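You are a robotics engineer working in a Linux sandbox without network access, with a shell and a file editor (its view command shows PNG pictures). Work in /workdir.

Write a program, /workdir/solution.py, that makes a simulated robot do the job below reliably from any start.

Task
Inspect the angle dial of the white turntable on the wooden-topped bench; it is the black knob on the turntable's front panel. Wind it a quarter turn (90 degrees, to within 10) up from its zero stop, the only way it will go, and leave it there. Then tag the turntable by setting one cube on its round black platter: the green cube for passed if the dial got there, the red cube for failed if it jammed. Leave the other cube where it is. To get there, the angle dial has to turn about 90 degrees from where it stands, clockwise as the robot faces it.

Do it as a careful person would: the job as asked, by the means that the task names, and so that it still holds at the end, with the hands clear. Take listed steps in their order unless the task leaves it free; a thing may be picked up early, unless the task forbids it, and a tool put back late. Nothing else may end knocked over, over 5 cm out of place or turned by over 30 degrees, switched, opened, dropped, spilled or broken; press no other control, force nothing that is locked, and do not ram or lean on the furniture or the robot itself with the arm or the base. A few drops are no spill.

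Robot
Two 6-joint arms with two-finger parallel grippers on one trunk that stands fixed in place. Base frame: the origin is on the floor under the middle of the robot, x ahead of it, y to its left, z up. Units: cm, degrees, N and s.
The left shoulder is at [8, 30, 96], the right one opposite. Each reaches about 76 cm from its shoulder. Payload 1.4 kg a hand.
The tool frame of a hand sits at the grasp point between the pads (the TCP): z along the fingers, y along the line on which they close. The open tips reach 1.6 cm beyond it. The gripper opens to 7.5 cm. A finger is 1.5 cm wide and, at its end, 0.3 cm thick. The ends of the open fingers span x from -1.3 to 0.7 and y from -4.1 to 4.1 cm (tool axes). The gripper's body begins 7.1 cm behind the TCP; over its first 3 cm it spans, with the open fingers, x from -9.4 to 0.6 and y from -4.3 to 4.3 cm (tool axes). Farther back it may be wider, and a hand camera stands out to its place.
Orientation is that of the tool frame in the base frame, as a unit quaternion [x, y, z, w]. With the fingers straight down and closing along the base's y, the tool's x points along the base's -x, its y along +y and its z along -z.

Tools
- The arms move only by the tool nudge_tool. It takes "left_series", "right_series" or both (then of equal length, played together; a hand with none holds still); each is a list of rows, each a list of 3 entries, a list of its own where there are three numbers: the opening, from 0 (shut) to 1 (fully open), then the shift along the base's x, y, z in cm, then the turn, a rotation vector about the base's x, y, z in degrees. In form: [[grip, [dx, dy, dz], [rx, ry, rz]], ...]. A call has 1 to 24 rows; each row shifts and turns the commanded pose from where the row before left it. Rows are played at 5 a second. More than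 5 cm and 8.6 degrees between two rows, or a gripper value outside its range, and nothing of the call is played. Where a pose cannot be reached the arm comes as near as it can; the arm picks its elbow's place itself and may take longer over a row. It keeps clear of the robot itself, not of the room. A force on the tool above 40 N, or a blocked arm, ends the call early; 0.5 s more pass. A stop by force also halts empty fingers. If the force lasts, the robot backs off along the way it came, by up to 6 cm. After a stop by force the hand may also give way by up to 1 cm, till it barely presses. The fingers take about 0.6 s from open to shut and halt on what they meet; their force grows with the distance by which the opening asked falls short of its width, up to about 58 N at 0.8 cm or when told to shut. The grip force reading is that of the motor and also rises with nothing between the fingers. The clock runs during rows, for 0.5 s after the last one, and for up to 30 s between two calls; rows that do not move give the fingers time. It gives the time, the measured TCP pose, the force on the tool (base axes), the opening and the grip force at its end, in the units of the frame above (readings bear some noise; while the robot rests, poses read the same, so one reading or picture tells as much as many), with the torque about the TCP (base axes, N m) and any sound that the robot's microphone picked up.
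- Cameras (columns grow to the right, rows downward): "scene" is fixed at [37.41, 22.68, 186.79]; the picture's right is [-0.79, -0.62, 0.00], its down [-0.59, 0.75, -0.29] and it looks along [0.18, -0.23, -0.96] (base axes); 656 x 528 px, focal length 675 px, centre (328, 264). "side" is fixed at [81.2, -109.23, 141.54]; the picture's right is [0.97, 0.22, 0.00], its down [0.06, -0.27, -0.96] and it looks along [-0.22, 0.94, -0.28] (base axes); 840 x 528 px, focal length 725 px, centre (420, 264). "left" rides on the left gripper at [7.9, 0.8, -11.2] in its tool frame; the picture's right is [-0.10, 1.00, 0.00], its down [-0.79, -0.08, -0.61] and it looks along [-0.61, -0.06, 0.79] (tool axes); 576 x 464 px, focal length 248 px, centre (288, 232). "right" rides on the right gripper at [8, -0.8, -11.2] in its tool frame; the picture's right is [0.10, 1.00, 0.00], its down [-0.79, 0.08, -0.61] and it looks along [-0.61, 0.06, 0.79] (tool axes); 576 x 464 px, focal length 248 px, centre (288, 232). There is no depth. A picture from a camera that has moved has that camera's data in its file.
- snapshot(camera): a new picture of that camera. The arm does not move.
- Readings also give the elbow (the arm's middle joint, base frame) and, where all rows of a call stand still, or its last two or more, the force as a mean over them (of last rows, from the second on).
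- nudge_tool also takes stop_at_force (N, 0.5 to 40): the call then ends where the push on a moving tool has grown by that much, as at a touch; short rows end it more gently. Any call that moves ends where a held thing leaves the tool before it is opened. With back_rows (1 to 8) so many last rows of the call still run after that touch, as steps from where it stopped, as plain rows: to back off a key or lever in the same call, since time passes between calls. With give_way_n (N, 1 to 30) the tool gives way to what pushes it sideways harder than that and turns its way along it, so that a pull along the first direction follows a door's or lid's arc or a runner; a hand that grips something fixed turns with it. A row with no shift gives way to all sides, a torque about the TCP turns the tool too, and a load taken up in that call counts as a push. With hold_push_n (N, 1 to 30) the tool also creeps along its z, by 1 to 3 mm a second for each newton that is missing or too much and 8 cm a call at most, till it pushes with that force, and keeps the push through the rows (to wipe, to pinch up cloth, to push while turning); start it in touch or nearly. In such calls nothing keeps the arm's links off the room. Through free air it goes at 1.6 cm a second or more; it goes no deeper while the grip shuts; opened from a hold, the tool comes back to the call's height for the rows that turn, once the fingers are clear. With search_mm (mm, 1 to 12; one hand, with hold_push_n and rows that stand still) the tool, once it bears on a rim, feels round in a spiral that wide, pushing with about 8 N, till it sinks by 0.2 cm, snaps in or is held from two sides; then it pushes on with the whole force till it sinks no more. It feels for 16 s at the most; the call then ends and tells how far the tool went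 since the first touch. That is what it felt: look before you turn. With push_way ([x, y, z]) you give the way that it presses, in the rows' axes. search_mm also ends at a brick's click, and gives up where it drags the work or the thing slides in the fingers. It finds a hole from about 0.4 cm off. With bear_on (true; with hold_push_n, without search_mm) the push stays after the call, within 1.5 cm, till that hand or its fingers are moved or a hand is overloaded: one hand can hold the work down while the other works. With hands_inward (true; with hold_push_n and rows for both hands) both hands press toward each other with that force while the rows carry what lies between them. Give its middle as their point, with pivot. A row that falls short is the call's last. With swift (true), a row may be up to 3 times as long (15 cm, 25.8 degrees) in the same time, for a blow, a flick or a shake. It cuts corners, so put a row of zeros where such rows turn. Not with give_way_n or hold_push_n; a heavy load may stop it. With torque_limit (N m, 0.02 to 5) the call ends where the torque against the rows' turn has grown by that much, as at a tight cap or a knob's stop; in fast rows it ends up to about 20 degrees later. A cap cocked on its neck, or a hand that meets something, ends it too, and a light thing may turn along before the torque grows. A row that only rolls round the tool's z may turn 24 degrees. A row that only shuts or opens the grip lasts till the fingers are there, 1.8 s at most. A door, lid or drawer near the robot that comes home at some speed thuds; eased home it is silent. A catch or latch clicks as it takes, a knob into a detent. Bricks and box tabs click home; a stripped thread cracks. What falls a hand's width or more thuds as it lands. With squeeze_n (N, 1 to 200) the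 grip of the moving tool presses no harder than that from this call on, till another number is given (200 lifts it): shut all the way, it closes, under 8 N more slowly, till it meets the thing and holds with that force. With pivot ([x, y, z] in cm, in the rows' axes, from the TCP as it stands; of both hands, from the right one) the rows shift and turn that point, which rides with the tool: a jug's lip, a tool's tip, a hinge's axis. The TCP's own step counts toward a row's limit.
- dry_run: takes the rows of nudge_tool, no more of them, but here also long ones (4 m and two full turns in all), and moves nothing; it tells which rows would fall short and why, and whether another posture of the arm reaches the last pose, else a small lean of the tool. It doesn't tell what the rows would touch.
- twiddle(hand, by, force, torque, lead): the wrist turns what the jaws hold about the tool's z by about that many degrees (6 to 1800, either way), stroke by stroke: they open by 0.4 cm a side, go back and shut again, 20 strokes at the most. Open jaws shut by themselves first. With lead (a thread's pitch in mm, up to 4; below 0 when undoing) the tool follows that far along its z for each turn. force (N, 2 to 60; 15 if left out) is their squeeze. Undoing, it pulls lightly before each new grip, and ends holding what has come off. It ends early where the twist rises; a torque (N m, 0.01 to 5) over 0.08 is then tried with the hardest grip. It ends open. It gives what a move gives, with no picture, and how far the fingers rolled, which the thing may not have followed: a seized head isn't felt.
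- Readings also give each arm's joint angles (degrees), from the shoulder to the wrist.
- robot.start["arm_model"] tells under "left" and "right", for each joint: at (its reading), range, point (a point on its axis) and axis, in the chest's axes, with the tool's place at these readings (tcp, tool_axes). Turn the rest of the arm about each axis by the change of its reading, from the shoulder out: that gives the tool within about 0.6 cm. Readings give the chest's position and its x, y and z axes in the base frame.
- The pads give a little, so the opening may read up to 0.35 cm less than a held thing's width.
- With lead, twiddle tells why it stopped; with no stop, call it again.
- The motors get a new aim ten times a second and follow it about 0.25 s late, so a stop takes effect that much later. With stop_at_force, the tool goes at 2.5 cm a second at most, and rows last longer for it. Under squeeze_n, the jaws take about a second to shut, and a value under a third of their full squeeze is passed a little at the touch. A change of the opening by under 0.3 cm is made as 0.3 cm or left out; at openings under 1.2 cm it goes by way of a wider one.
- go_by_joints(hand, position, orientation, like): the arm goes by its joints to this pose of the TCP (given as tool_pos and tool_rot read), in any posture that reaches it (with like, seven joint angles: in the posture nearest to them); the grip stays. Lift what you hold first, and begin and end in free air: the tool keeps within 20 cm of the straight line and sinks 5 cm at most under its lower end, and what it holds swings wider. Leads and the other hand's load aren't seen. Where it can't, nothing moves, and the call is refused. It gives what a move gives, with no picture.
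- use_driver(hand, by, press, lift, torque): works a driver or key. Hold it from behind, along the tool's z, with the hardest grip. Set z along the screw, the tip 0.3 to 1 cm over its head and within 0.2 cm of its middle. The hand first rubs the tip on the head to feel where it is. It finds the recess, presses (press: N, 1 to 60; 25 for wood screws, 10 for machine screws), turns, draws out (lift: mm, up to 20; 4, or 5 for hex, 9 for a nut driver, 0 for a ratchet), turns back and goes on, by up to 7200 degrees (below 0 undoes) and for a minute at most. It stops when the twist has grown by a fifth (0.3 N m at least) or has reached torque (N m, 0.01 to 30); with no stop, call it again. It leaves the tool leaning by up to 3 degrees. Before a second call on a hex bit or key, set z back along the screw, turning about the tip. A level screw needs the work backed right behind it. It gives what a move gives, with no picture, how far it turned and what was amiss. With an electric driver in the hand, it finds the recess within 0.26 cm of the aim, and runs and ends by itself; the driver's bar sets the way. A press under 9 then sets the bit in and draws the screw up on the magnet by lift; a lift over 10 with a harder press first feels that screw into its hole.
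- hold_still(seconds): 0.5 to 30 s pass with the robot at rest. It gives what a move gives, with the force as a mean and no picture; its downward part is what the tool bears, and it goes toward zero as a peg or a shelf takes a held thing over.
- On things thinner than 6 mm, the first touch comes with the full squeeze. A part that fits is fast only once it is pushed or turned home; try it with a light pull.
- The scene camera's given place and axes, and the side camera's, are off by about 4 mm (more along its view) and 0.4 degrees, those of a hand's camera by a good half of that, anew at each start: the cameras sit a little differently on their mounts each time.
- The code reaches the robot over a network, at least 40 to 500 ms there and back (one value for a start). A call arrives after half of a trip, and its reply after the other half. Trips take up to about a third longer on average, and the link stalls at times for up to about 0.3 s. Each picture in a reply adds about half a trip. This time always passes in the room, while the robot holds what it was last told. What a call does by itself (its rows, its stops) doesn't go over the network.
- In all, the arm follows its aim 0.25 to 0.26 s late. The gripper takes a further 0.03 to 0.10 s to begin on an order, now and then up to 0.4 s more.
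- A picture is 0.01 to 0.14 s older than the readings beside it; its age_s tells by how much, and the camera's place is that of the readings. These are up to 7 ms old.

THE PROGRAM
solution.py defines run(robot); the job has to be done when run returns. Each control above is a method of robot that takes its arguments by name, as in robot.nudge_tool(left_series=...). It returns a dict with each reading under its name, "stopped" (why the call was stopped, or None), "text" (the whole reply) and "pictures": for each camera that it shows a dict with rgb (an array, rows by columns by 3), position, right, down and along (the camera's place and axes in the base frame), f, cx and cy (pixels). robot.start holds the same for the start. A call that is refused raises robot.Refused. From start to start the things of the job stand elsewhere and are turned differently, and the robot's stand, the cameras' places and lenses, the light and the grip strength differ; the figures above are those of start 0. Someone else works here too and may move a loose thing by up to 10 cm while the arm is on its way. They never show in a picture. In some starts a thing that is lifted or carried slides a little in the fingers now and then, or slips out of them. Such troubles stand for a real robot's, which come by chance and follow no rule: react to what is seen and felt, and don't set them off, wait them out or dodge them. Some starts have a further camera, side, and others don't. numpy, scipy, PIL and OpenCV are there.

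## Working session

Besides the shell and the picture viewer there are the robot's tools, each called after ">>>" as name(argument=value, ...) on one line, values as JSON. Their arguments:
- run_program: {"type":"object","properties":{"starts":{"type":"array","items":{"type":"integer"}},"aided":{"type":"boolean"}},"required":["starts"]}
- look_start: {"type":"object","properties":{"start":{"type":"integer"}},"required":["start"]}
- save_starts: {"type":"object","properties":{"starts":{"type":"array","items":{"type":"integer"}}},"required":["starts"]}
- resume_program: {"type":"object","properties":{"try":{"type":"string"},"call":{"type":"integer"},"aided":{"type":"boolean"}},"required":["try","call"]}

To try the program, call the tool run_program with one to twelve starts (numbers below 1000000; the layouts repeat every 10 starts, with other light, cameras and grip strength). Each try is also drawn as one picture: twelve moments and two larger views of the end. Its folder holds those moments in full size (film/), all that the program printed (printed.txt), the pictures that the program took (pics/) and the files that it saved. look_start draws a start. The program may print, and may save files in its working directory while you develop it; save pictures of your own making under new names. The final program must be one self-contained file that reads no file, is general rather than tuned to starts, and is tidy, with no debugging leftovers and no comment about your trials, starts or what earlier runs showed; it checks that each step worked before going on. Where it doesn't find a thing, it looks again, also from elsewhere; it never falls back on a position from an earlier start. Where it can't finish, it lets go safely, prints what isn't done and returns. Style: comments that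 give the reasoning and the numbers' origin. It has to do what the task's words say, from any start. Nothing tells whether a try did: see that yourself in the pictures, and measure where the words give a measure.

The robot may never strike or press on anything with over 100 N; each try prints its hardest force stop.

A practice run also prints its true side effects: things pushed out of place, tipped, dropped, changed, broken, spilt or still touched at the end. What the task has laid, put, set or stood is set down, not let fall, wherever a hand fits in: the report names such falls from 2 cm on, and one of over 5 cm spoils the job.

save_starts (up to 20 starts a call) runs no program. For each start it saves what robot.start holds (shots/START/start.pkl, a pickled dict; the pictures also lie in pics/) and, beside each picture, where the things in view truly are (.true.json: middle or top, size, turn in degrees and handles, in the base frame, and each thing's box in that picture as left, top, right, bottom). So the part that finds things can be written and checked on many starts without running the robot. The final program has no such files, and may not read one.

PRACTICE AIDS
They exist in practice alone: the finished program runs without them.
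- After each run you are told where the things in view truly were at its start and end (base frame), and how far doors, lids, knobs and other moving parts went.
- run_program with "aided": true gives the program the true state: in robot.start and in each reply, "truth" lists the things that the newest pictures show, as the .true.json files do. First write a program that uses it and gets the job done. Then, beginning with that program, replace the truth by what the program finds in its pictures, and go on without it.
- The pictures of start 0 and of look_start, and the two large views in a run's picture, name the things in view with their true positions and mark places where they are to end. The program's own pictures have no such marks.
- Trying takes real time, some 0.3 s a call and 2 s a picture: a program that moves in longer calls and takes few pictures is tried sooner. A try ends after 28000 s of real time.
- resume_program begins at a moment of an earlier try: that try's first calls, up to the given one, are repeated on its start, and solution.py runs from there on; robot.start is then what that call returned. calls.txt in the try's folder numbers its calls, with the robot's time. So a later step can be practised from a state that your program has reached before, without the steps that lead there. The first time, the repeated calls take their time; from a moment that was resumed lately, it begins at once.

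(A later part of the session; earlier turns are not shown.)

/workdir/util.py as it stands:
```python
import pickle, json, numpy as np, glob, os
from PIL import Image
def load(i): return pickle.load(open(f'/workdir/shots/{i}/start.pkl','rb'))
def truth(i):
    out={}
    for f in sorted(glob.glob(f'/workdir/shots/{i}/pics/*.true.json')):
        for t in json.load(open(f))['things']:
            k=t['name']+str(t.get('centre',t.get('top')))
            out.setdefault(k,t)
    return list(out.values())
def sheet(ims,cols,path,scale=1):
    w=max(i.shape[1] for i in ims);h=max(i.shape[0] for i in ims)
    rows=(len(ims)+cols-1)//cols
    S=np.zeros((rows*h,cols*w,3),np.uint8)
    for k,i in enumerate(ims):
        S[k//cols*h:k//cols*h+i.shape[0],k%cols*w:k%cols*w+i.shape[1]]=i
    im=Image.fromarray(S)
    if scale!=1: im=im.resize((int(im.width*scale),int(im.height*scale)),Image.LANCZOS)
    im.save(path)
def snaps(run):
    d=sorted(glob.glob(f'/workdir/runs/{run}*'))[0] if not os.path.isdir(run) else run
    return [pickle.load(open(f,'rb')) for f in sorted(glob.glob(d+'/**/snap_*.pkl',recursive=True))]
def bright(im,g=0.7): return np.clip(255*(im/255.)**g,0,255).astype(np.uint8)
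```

View /workdir/v/a.png

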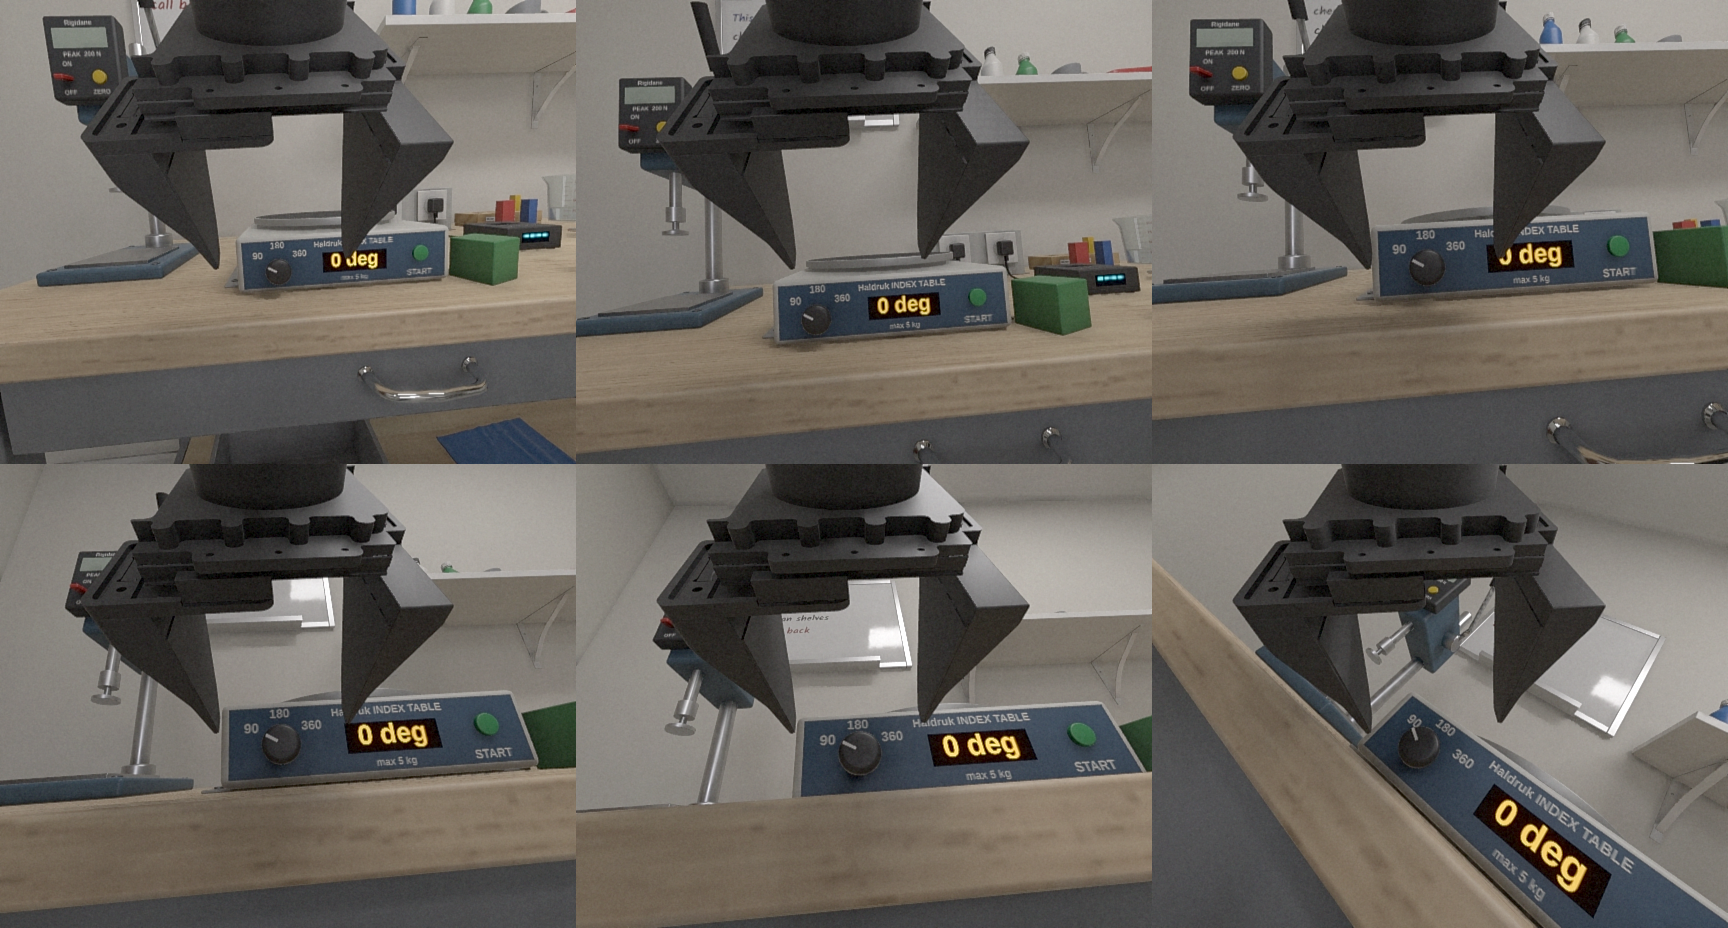

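View /workdir/v/b.png

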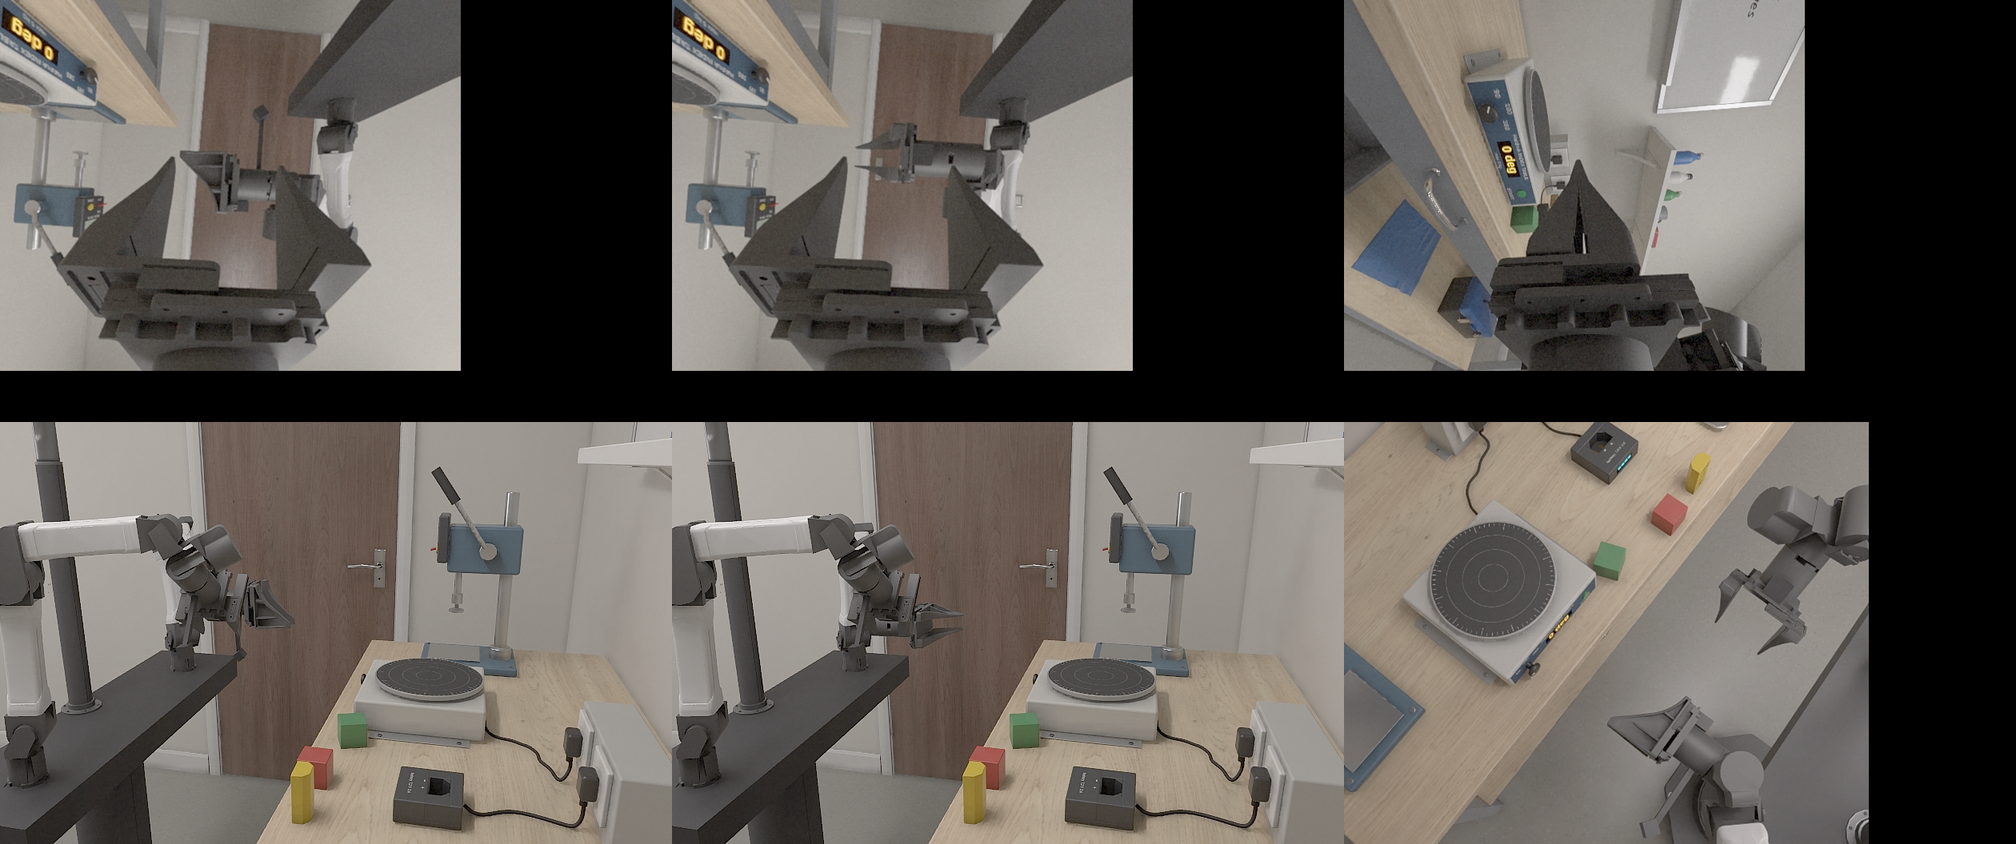

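```bash
cd /workdir; cat >> util.py <<'E'
import cv2
from scipy.spatial.transform import Rotation as Rot
def proj(c,P):
    d=np.asarray(P,float)-c['position']; z=d@c['along']
    return np.stack([c['cx']+c['f']*(d@c['right'])/z,c['cy']+c['f']*(d@c['down'])/z],-1)
def rect(c,O,U,V,u0,u1,v0,v1,s=30,g=0.55,grid=1):
    u,v=np.meshgrid(np.arange(u0,u1,1/s),np.arange(v0,v1,1/s))
    P=O+u[...,None]*U+v[...,None]*V
    m=proj(c,P).astype(np.float32)-0.5
    im=cv2.remap(bright(c['rgb'],g),m[...,0],m[...,1],cv2.INTER_CUBIC)
    if grid:
        o=im.copy()
        for a in range(int(np.ceil(u0)),int(u1)+1,grid):
            x=int((a-u0)*s); cv2.line(o,(x,0),(x,im.shape[0]),(255,255,0) if a%5==0 else (0,255,255),1)
        for a in range(int(np.ceil(v0)),int(v1)+1,grid):
            y=int((a-v0)*s); cv2.line(o,(0,y),(im.shape[1],y),(255,255,0) if a%5==0 else (0,255,255),1)
        im=cv2.addWeighted(im,0.75,o,0.25,0)
        for a in range(int(np.ceil(u0)),int(u1)+1):
            if a%5==0: cv2.putText(im,str(a),(int((a-u0)*s),12),0,0.45,(255,0,0))
        for a in range(int(np.ceil(v0)),int(v1)+1):
            if a%5==0: cv2.putText(im,str(a),(0,int((a-v0)*s)),0,0.45,(255,0,0))
    return im
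E
python3 -c "
from util import *
S=snaps('003')
ims=[]
def T(s): return np.array(s['read']['left_tool_pos']),Rot.from_quat(s['read']['left_tool_rot']).as_matrix()
for i,ax in ((7,0),(11,1),(13,0),(9,1)):
    p,R=T(S[i]); ims.append(rect(S[i],p,R[:,2],R[:,ax],-24,4,-13,12,s=28))
sheet(ims,2,'v/a.png')
"
```

```text
(no output)
```

View /workdir/v/a.png

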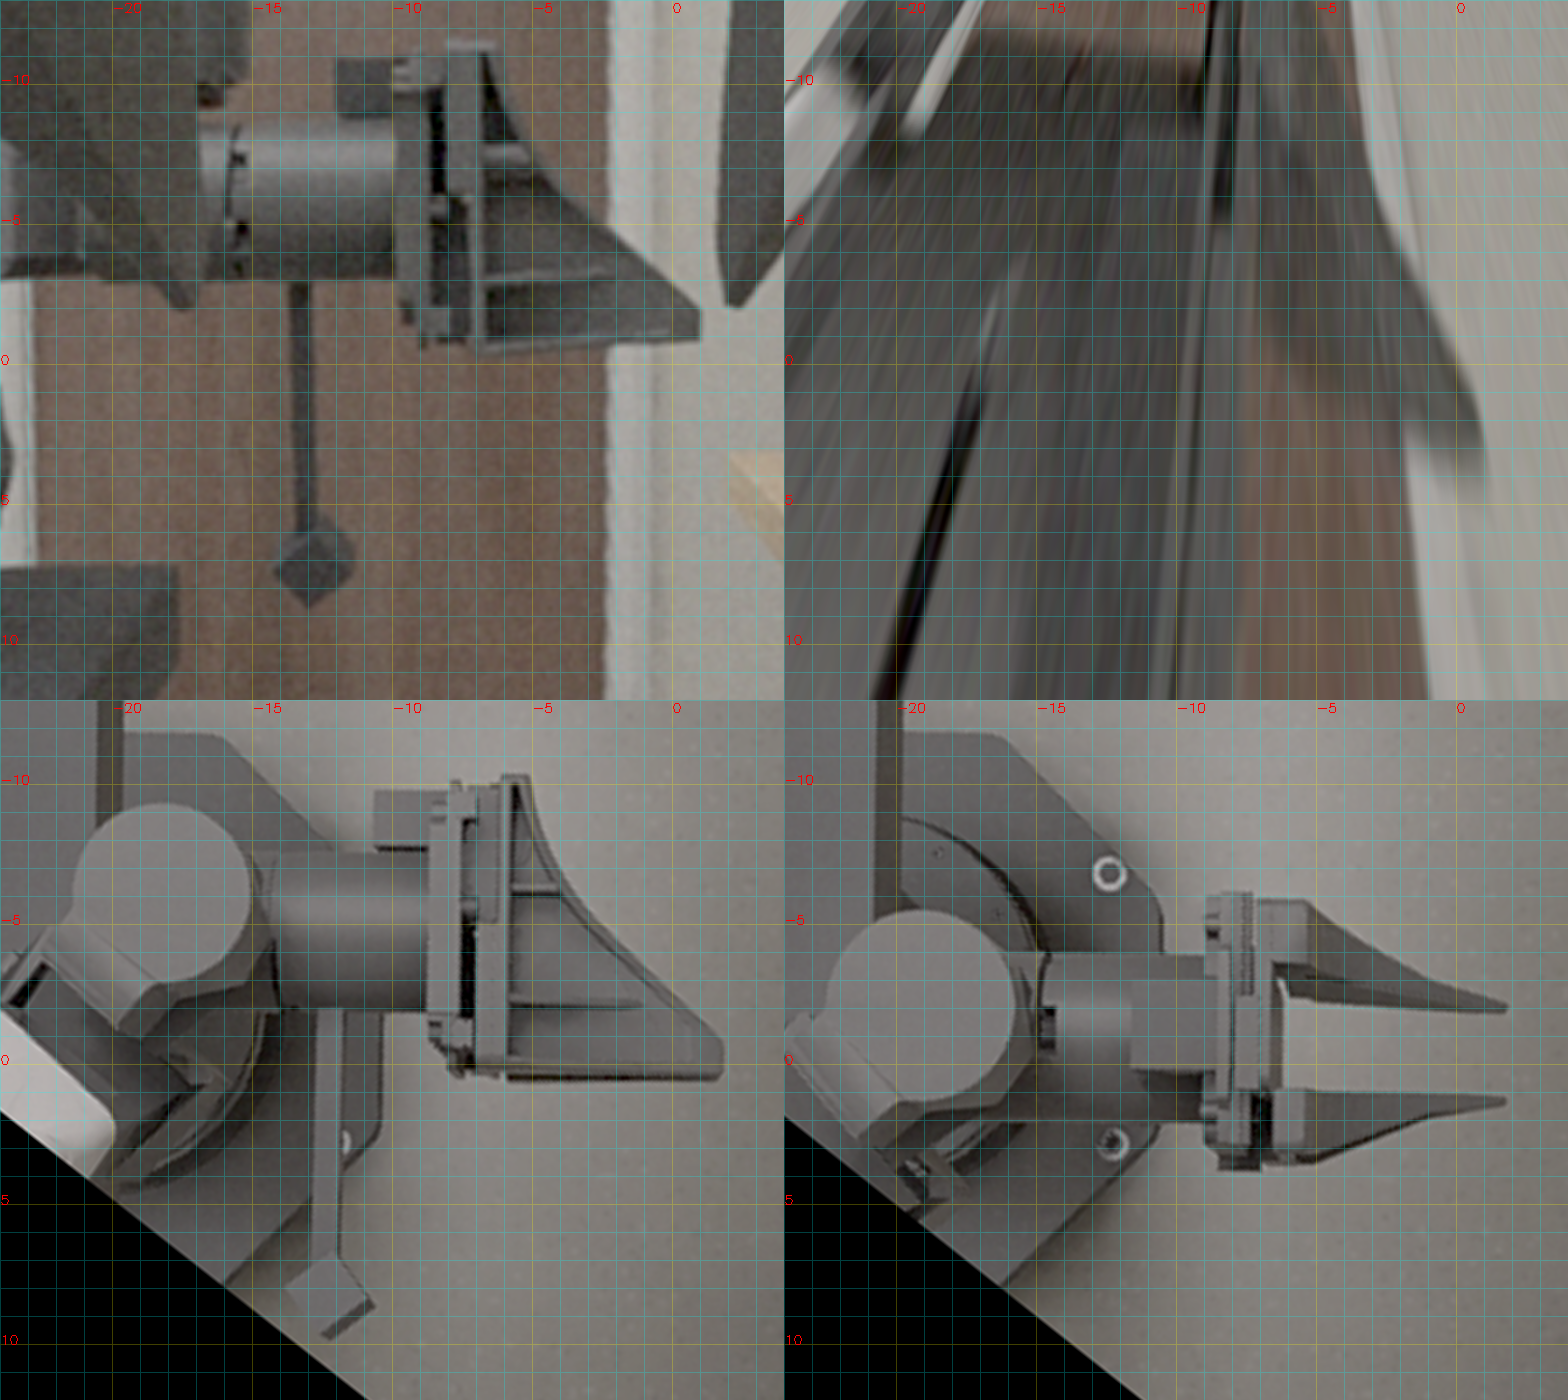

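```bash
cd /workdir; cat >> util.py <<'E'
def tframe(i):
    T={t['name']:t for t in truth(i%10)}
    X=np.array(T['angle dial']['axis']);X/=np.linalg.norm(X)
    O=np.array(T['turntable top']['top']);O[2]=90
    return O,np.column_stack([X,np.cross([0,0,1],X),[0,0,1]])
E
python3 -c "
from util import *
ims=[]
for i,h in ((8,8.3),(10,6.5),(14,0.0)):
    c=load(i)['pictures']['scene'];O,R=tframe(i)
    ims.append(rect(c,O+[0,0,h],-R[:,1],-R[:,0],-17,17,-16,22,s=19))
sheet(ims,3,'v/a.png')
ims=[]
c=load(1)['pictures']['side'];O,R=tframe(1)
ims.append(rect(c,O-13.5*R[:,0],-R[:,1],-R[:,2],-14,14,-10,2,s=32))
c=load(9)['pictures']['side'];O,R=tframe(9)
ims.append(rect(c,O+7.8*R[:,1],R[:,0],-R[:,2],-20,-6,-7,-1,s=64))
c=load(3)['pictures']['side'];O,R=tframe(3)
ims.append(rect(c,O+12*R[:,1],R[:,0],-R[:,2],-15,13,-10,2,s=32))
c=load(7)['pictures']['side'];O,R=tframe(7)
ims.append(rect(c,O-12*R[:,1],R[:,0],-R[:,2],-15,13,-10,2,s=32))
sheet(ims,2,'v/b.png')
"
```

```text
(no output)
```

View /workdir/v/a.png

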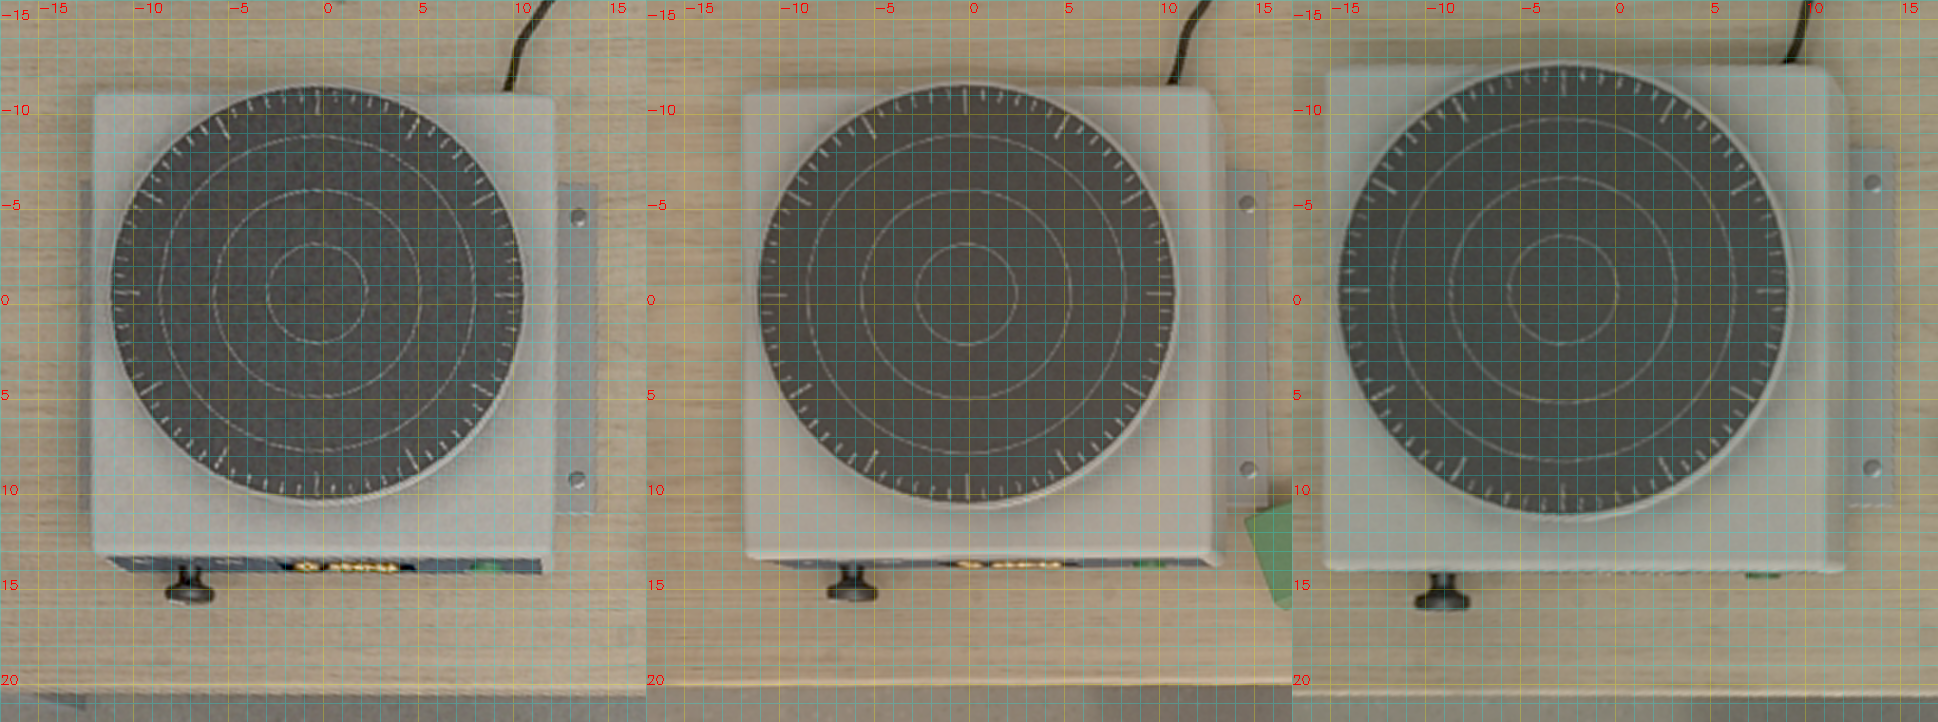

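View /workdir/v/b.png

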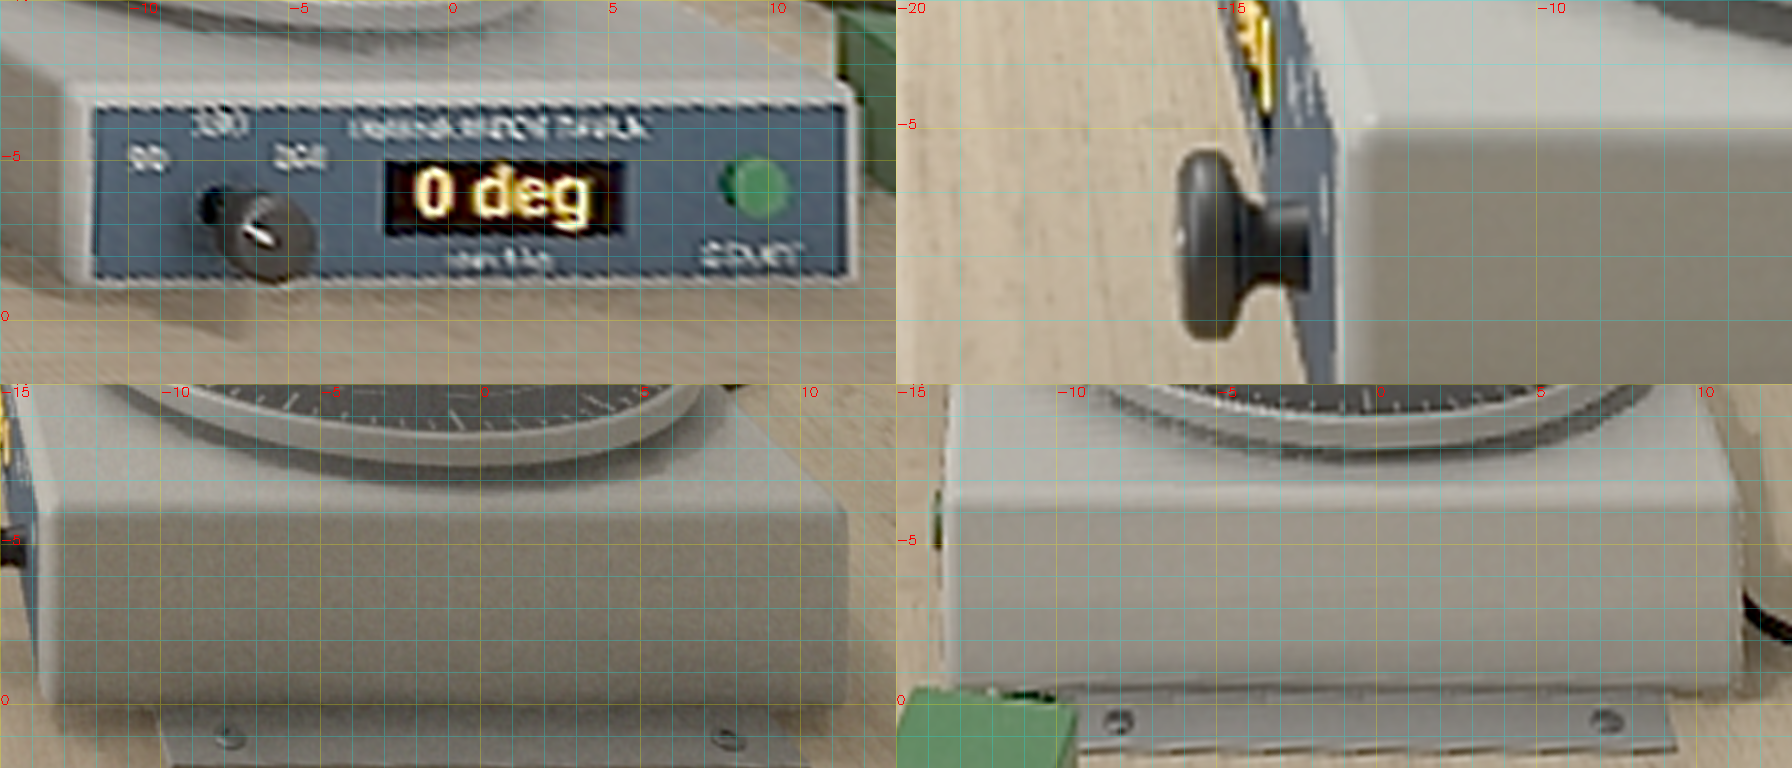

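```bash
cd /workdir; cat > dev/panel0.py <<'E'
import sys; sys.path.insert(0,'/workdir')
from util import *
from scipy.ndimage import map_coordinates
from scipy.optimize import least_squares
S=snaps('003'); O,R=tframe(0)
def moved(c,x):
    Q=Rot.from_rotvec(x[3:],degrees=True).as_matrix(); d=dict(c)
    d['position']=c['position']+x[:3]
    for k in('right','down','along'): d[k]=Q@c[k]
    return d
def rectpts(y0,y1,z0,z1,X,n=30):
    P=[];N=[]
    for t in np.linspace(.06,.94,n):
        P+=[(X,y0+t*(y1-y0),z0),(X,y0+t*(y1-y0),z1)];N+=[(0,0,-1),(0,0,1)]
    for t in np.linspace(.12,.88,n//2):
        P+=[(X,y0,z0+t*(z1-z0)),(X,y1,z0+t*(z1-z0))];N+=[(0,-1,0),(0,1,0)]
    return np.array(P),np.array(N,float)
ims=[]
for i in (1,2,3):
    c=S[i]; im=c['rgb'].astype(float)
    m=(((im[...,2]-im[...,0])/(im[...,2]+im[...,0]+1))>0.15).astype(np.uint8)
    n,l,st,ce=cv2.connectedComponentsWithStats(m)
    k=1+np.argmax(st[1:,4]); pts=np.argwhere(l==k)[:,::-1]+.5
    cor=np.array([(-13.6,y,z) for y in(-11.8,11.8) for z in(0.9,6.3)])@R.T+O
    obs=np.array([pts[np.argmax(pts@np.array([a,b*2.]))] for a in(-1,1) for b in(-1,1)])
    x=least_squares(lambda x:np.r_[(proj(moved(c,x),cor)-obs).ravel(),x*.3],np.zeros(6)).x
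    P,N=rectpts(-11.8,11.8,.9,6.3,-13.6);P=P@R.T+O;N=N@R.T
    for reach in(5,3,3):
        d=moved(c,x);uv=proj(d,P);t=proj(d,P+.01*np.cross(N,R[:,0]))-uv;nn=t[:,::-1]*[1,-1];nn/=np.linalg.norm(nn,axis=1)[:,None]
        nn*=np.sign(np.sum((proj(d,P+.01*N)-uv)*nn,1))[:,None]
        s=np.arange(-reach,reach+.01,.1);q=uv[:,None]+s[None,:,None]*nn[:,None]-.5
        f=lambda q:map_coordinates(im[...,0],[q[...,1],q[...,0]],order=3)
        g=f(q+.7*nn[:,None])-f(q-.7*nn[:,None]);e=uv+s[g.argmax(1)][:,None]*nn
        r=least_squares(lambda x:np.r_[np.sum((proj(moved(c,x),P)-e)*nn,1),x*.03],x,loss='cauchy',f_scale=.3);x=r.x
    print(i,np.round(x,2),np.median(abs(r.fun)))
    ims.append(rect(moved(c,x),O-13.6*R[:,0],-R[:,1],-R[:,2],-13,13,-7.5,0.5,s=60,g=.7))
sheet(ims[1:],1,'v/a.png')
E
python3 dev/panel0.py
```

```text
1 [-0.46 -0.63  0.55 -0.85 -0.23  0.54] 0.10173182806793821
2 [-0.72 -0.8   0.14 -0.84 -1.23  0.59] 0.10462443028071687
3 [-0.61 -0.46  0.11 -0.95 -1.52  0.34] 0.09679039247084073
```

View /workdir/v/a.png

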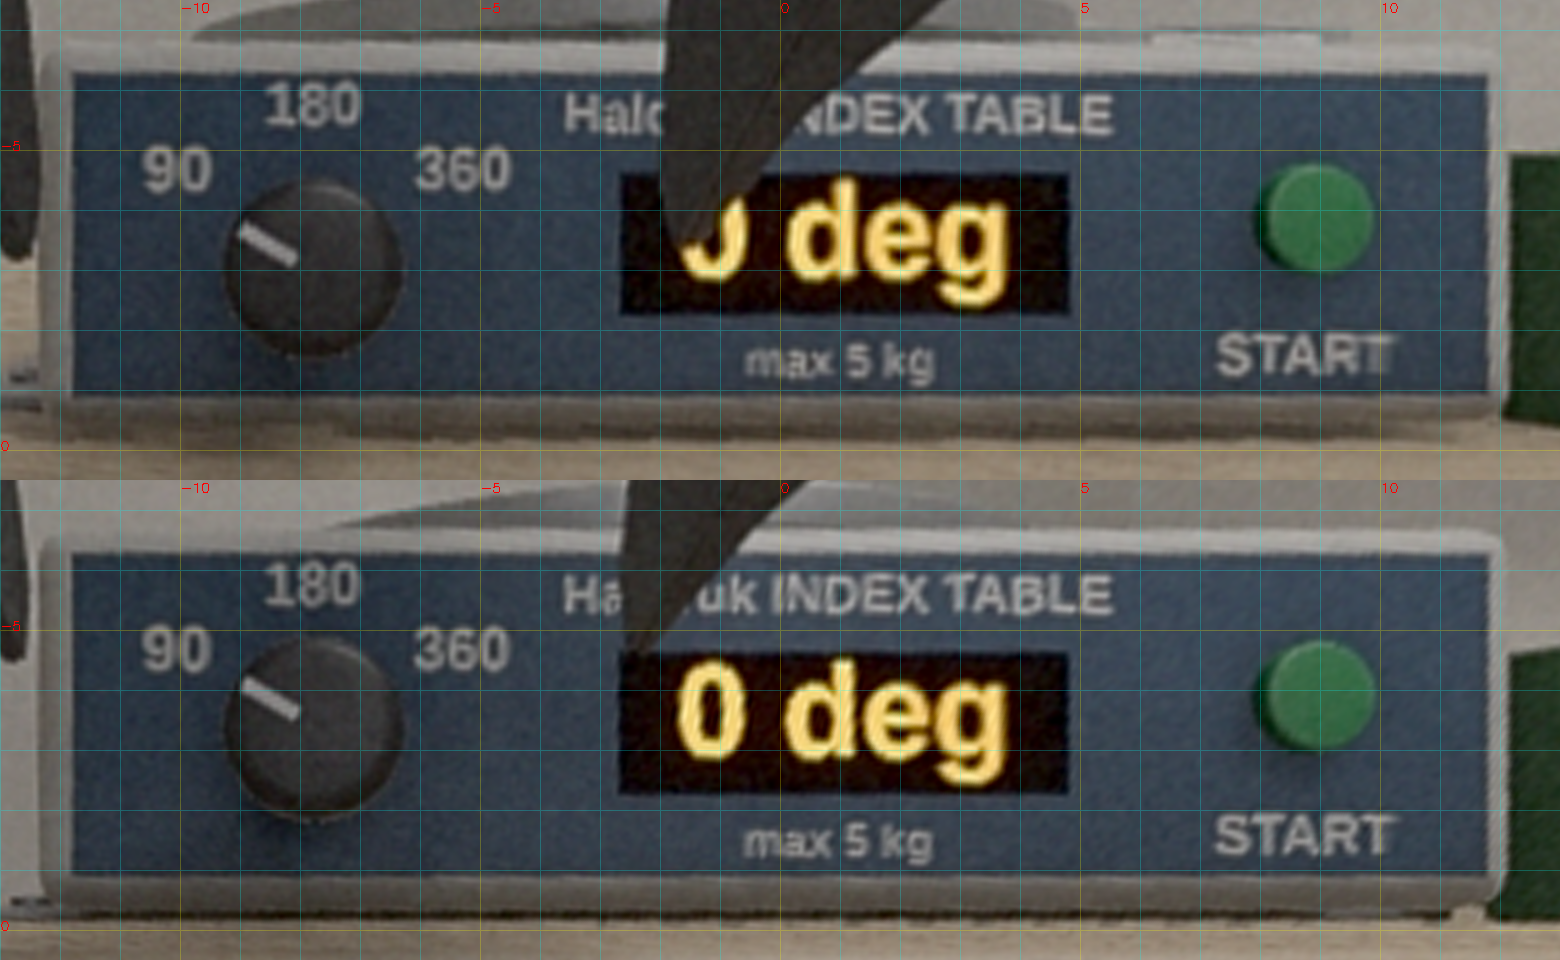

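>>> save_starts(starts=[20,21,22,23,24,25,26,27,28,29,30,31,32,33,34,35,36,37,38,39])

```text
shots/20: start.pkl, pics/000_scene.true.json, pics/000_right.true.json, pics/000_left.true.json, pics/000_side.true.json
shots/21: start.pkl, pics/000_scene.true.json, pics/000_right.true.json, pics/000_left.true.json, pics/000_side.true.json
shots/22: start.pkl, pics/000_scene.true.json, pics/000_right.true.json, pics/000_left.true.json, pics/000_side.true.json
shots/23: start.pkl, pics/000_scene.true.json, pics/000_right.true.json, pics/000_left.true.json, pics/000_side.true.json
shots/24: start.pkl, pics/000_scene.true.json, pics/000_right.true.json, pics/000_left.true.json, pics/000_side.true.json
shots/25: start.pkl, pics/000_scene.true.json, pics/000_right.true.json, pics/000_left.true.json, pics/000_side.true.json
shots/26: start.pkl, pics/000_scene.true.json, pics/000_right.true.json, pics/000_left.true.json, pics/000_side.true.json
shots/27: start.pkl, pics/000_scene.true.json, pics/000_right.true.json, pics/000_left.true.json, pics/000_side.true.json
shots/28: start.pkl, pics/000_scene.true.json, pics/000_right.true.json, pics/000_left.true.json, pics/000_side.true.json
shots/29: start.pkl, pics/000_scene.true.json, pics/000_right.true.json, pics/000_left.true.json, pics/000_side.true.json
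shots/30: start.pkl, pics/000_scene.true.json, pics/000_right.true.json, pics/000_left.true.json, pics/000_side.true.json
shots/31: start.pkl, pics/000_scene.true.json, pics/000_right.true.json, pics/000_left.true.json, pics/000_side.true.json
shots/32: start.pkl, pics/000_scene.true.json, pics/000_right.true.json, pics/000_left.true.json, pics/000_side.true.json
shots/33: start.pkl, pics/000_scene.true.json, pics/000_right.true.json, pics/000_left.true.json, pics/000_side.true.json
shots/34: start.pkl, pics/000_scene.true.json, pics/000_right.true.json, pics/000_left.true.json, pics/000_side.true.json
shots/35: start.pkl, pics/000_scene.true.json, pics/000_right.true.json, pics/000_left.true.json, pics/000_side.true.json
shots/36: start.pkl, pics/000_scene.true.json, pics/000_right.true.json, pics/000_left.true.json, pics/000_side.true.json
shots/37: start.pkl, pics/000_scene.true.json, pics/000_right.true.json, pics/000_left.true.json, pics/000_side.true.json
shots/38: start.pkl, pics/000_scene.true.json, pics/000_right.true.json, pics/000_left.true.json, pics/000_side.true.json
shots/39: start.pkl, pics/000_scene.true.json, pics/000_right.true.json, pics/000_left.true.json, pics/000_side.true.json
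```

>>> save_starts(starts=[40,41,42,43,44,45,46,47,48,49,50,51,52,53,54,55,56,57,58,59])

```text
shots/40: start.pkl, pics/000_scene.true.json, pics/000_right.true.json, pics/000_left.true.json, pics/000_side.true.json
shots/41: start.pkl, pics/000_scene.true.json, pics/000_right.true.json, pics/000_left.true.json, pics/000_side.true.json
shots/42: start.pkl, pics/000_scene.true.json, pics/000_right.true.json, pics/000_left.true.json, pics/000_side.true.json
shots/43: start.pkl, pics/000_scene.true.json, pics/000_right.true.json, pics/000_left.true.json, pics/000_side.true.json
shots/44: start.pkl, pics/000_scene.true.json, pics/000_right.true.json, pics/000_left.true.json, pics/000_side.true.json
shots/45: start.pkl, pics/000_scene.true.json, pics/000_right.true.json, pics/000_left.true.json, pics/000_side.true.json
shots/46: start.pkl, pics/000_scene.true.json, pics/000_right.true.json, pics/000_left.true.json, pics/000_side.true.json
shots/47: start.pkl, pics/000_scene.true.json, pics/000_right.true.json, pics/000_left.true.json, pics/000_side.true.json
shots/48: start.pkl, pics/000_scene.true.json, pics/000_right.true.json, pics/000_left.true.json, pics/000_side.true.json
shots/49: start.pkl, pics/000_scene.true.json, pics/000_right.true.json, pics/000_left.true.json, pics/000_side.true.json
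shots/50: start.pkl, pics/000_scene.true.json, pics/000_right.true.json, pics/000_left.true.json, pics/000_side.true.json
shots/51: start.pkl, pics/000_scene.true.json, pics/000_right.true.json, pics/000_left.true.json, pics/000_side.true.json
shots/52: start.pkl, pics/000_scene.true.json, pics/000_right.true.json, pics/000_left.true.json, pics/000_side.true.json
shots/53: start.pkl, pics/000_scene.true.json, pics/000_right.true.json, pics/000_left.true.json, pics/000_side.true.json
shots/54: start.pkl, pics/000_scene.true.json, pics/000_right.true.json, pics/000_left.true.json, pics/000_side.true.json
shots/55: start.pkl, pics/000_scene.true.json, pics/000_right.true.json, pics/000_left.true.json, pics/000_side.true.json
shots/56: start.pkl, pics/000_scene.true.json, pics/000_right.true.json, pics/000_left.true.json, pics/000_side.true.json
shots/57: start.pkl, pics/000_scene.true.json, pics/000_right.true.json, pics/000_left.true.json, pics/000_side.true.json
shots/58: start.pkl, pics/000_scene.true.json, pics/000_right.true.json, pics/000_left.true.json, pics/000_side.true.json
shots/59: start.pkl, pics/000_scene.true.json, pics/000_right.true.json, pics/000_left.true.json, pics/000_side.true.json
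```

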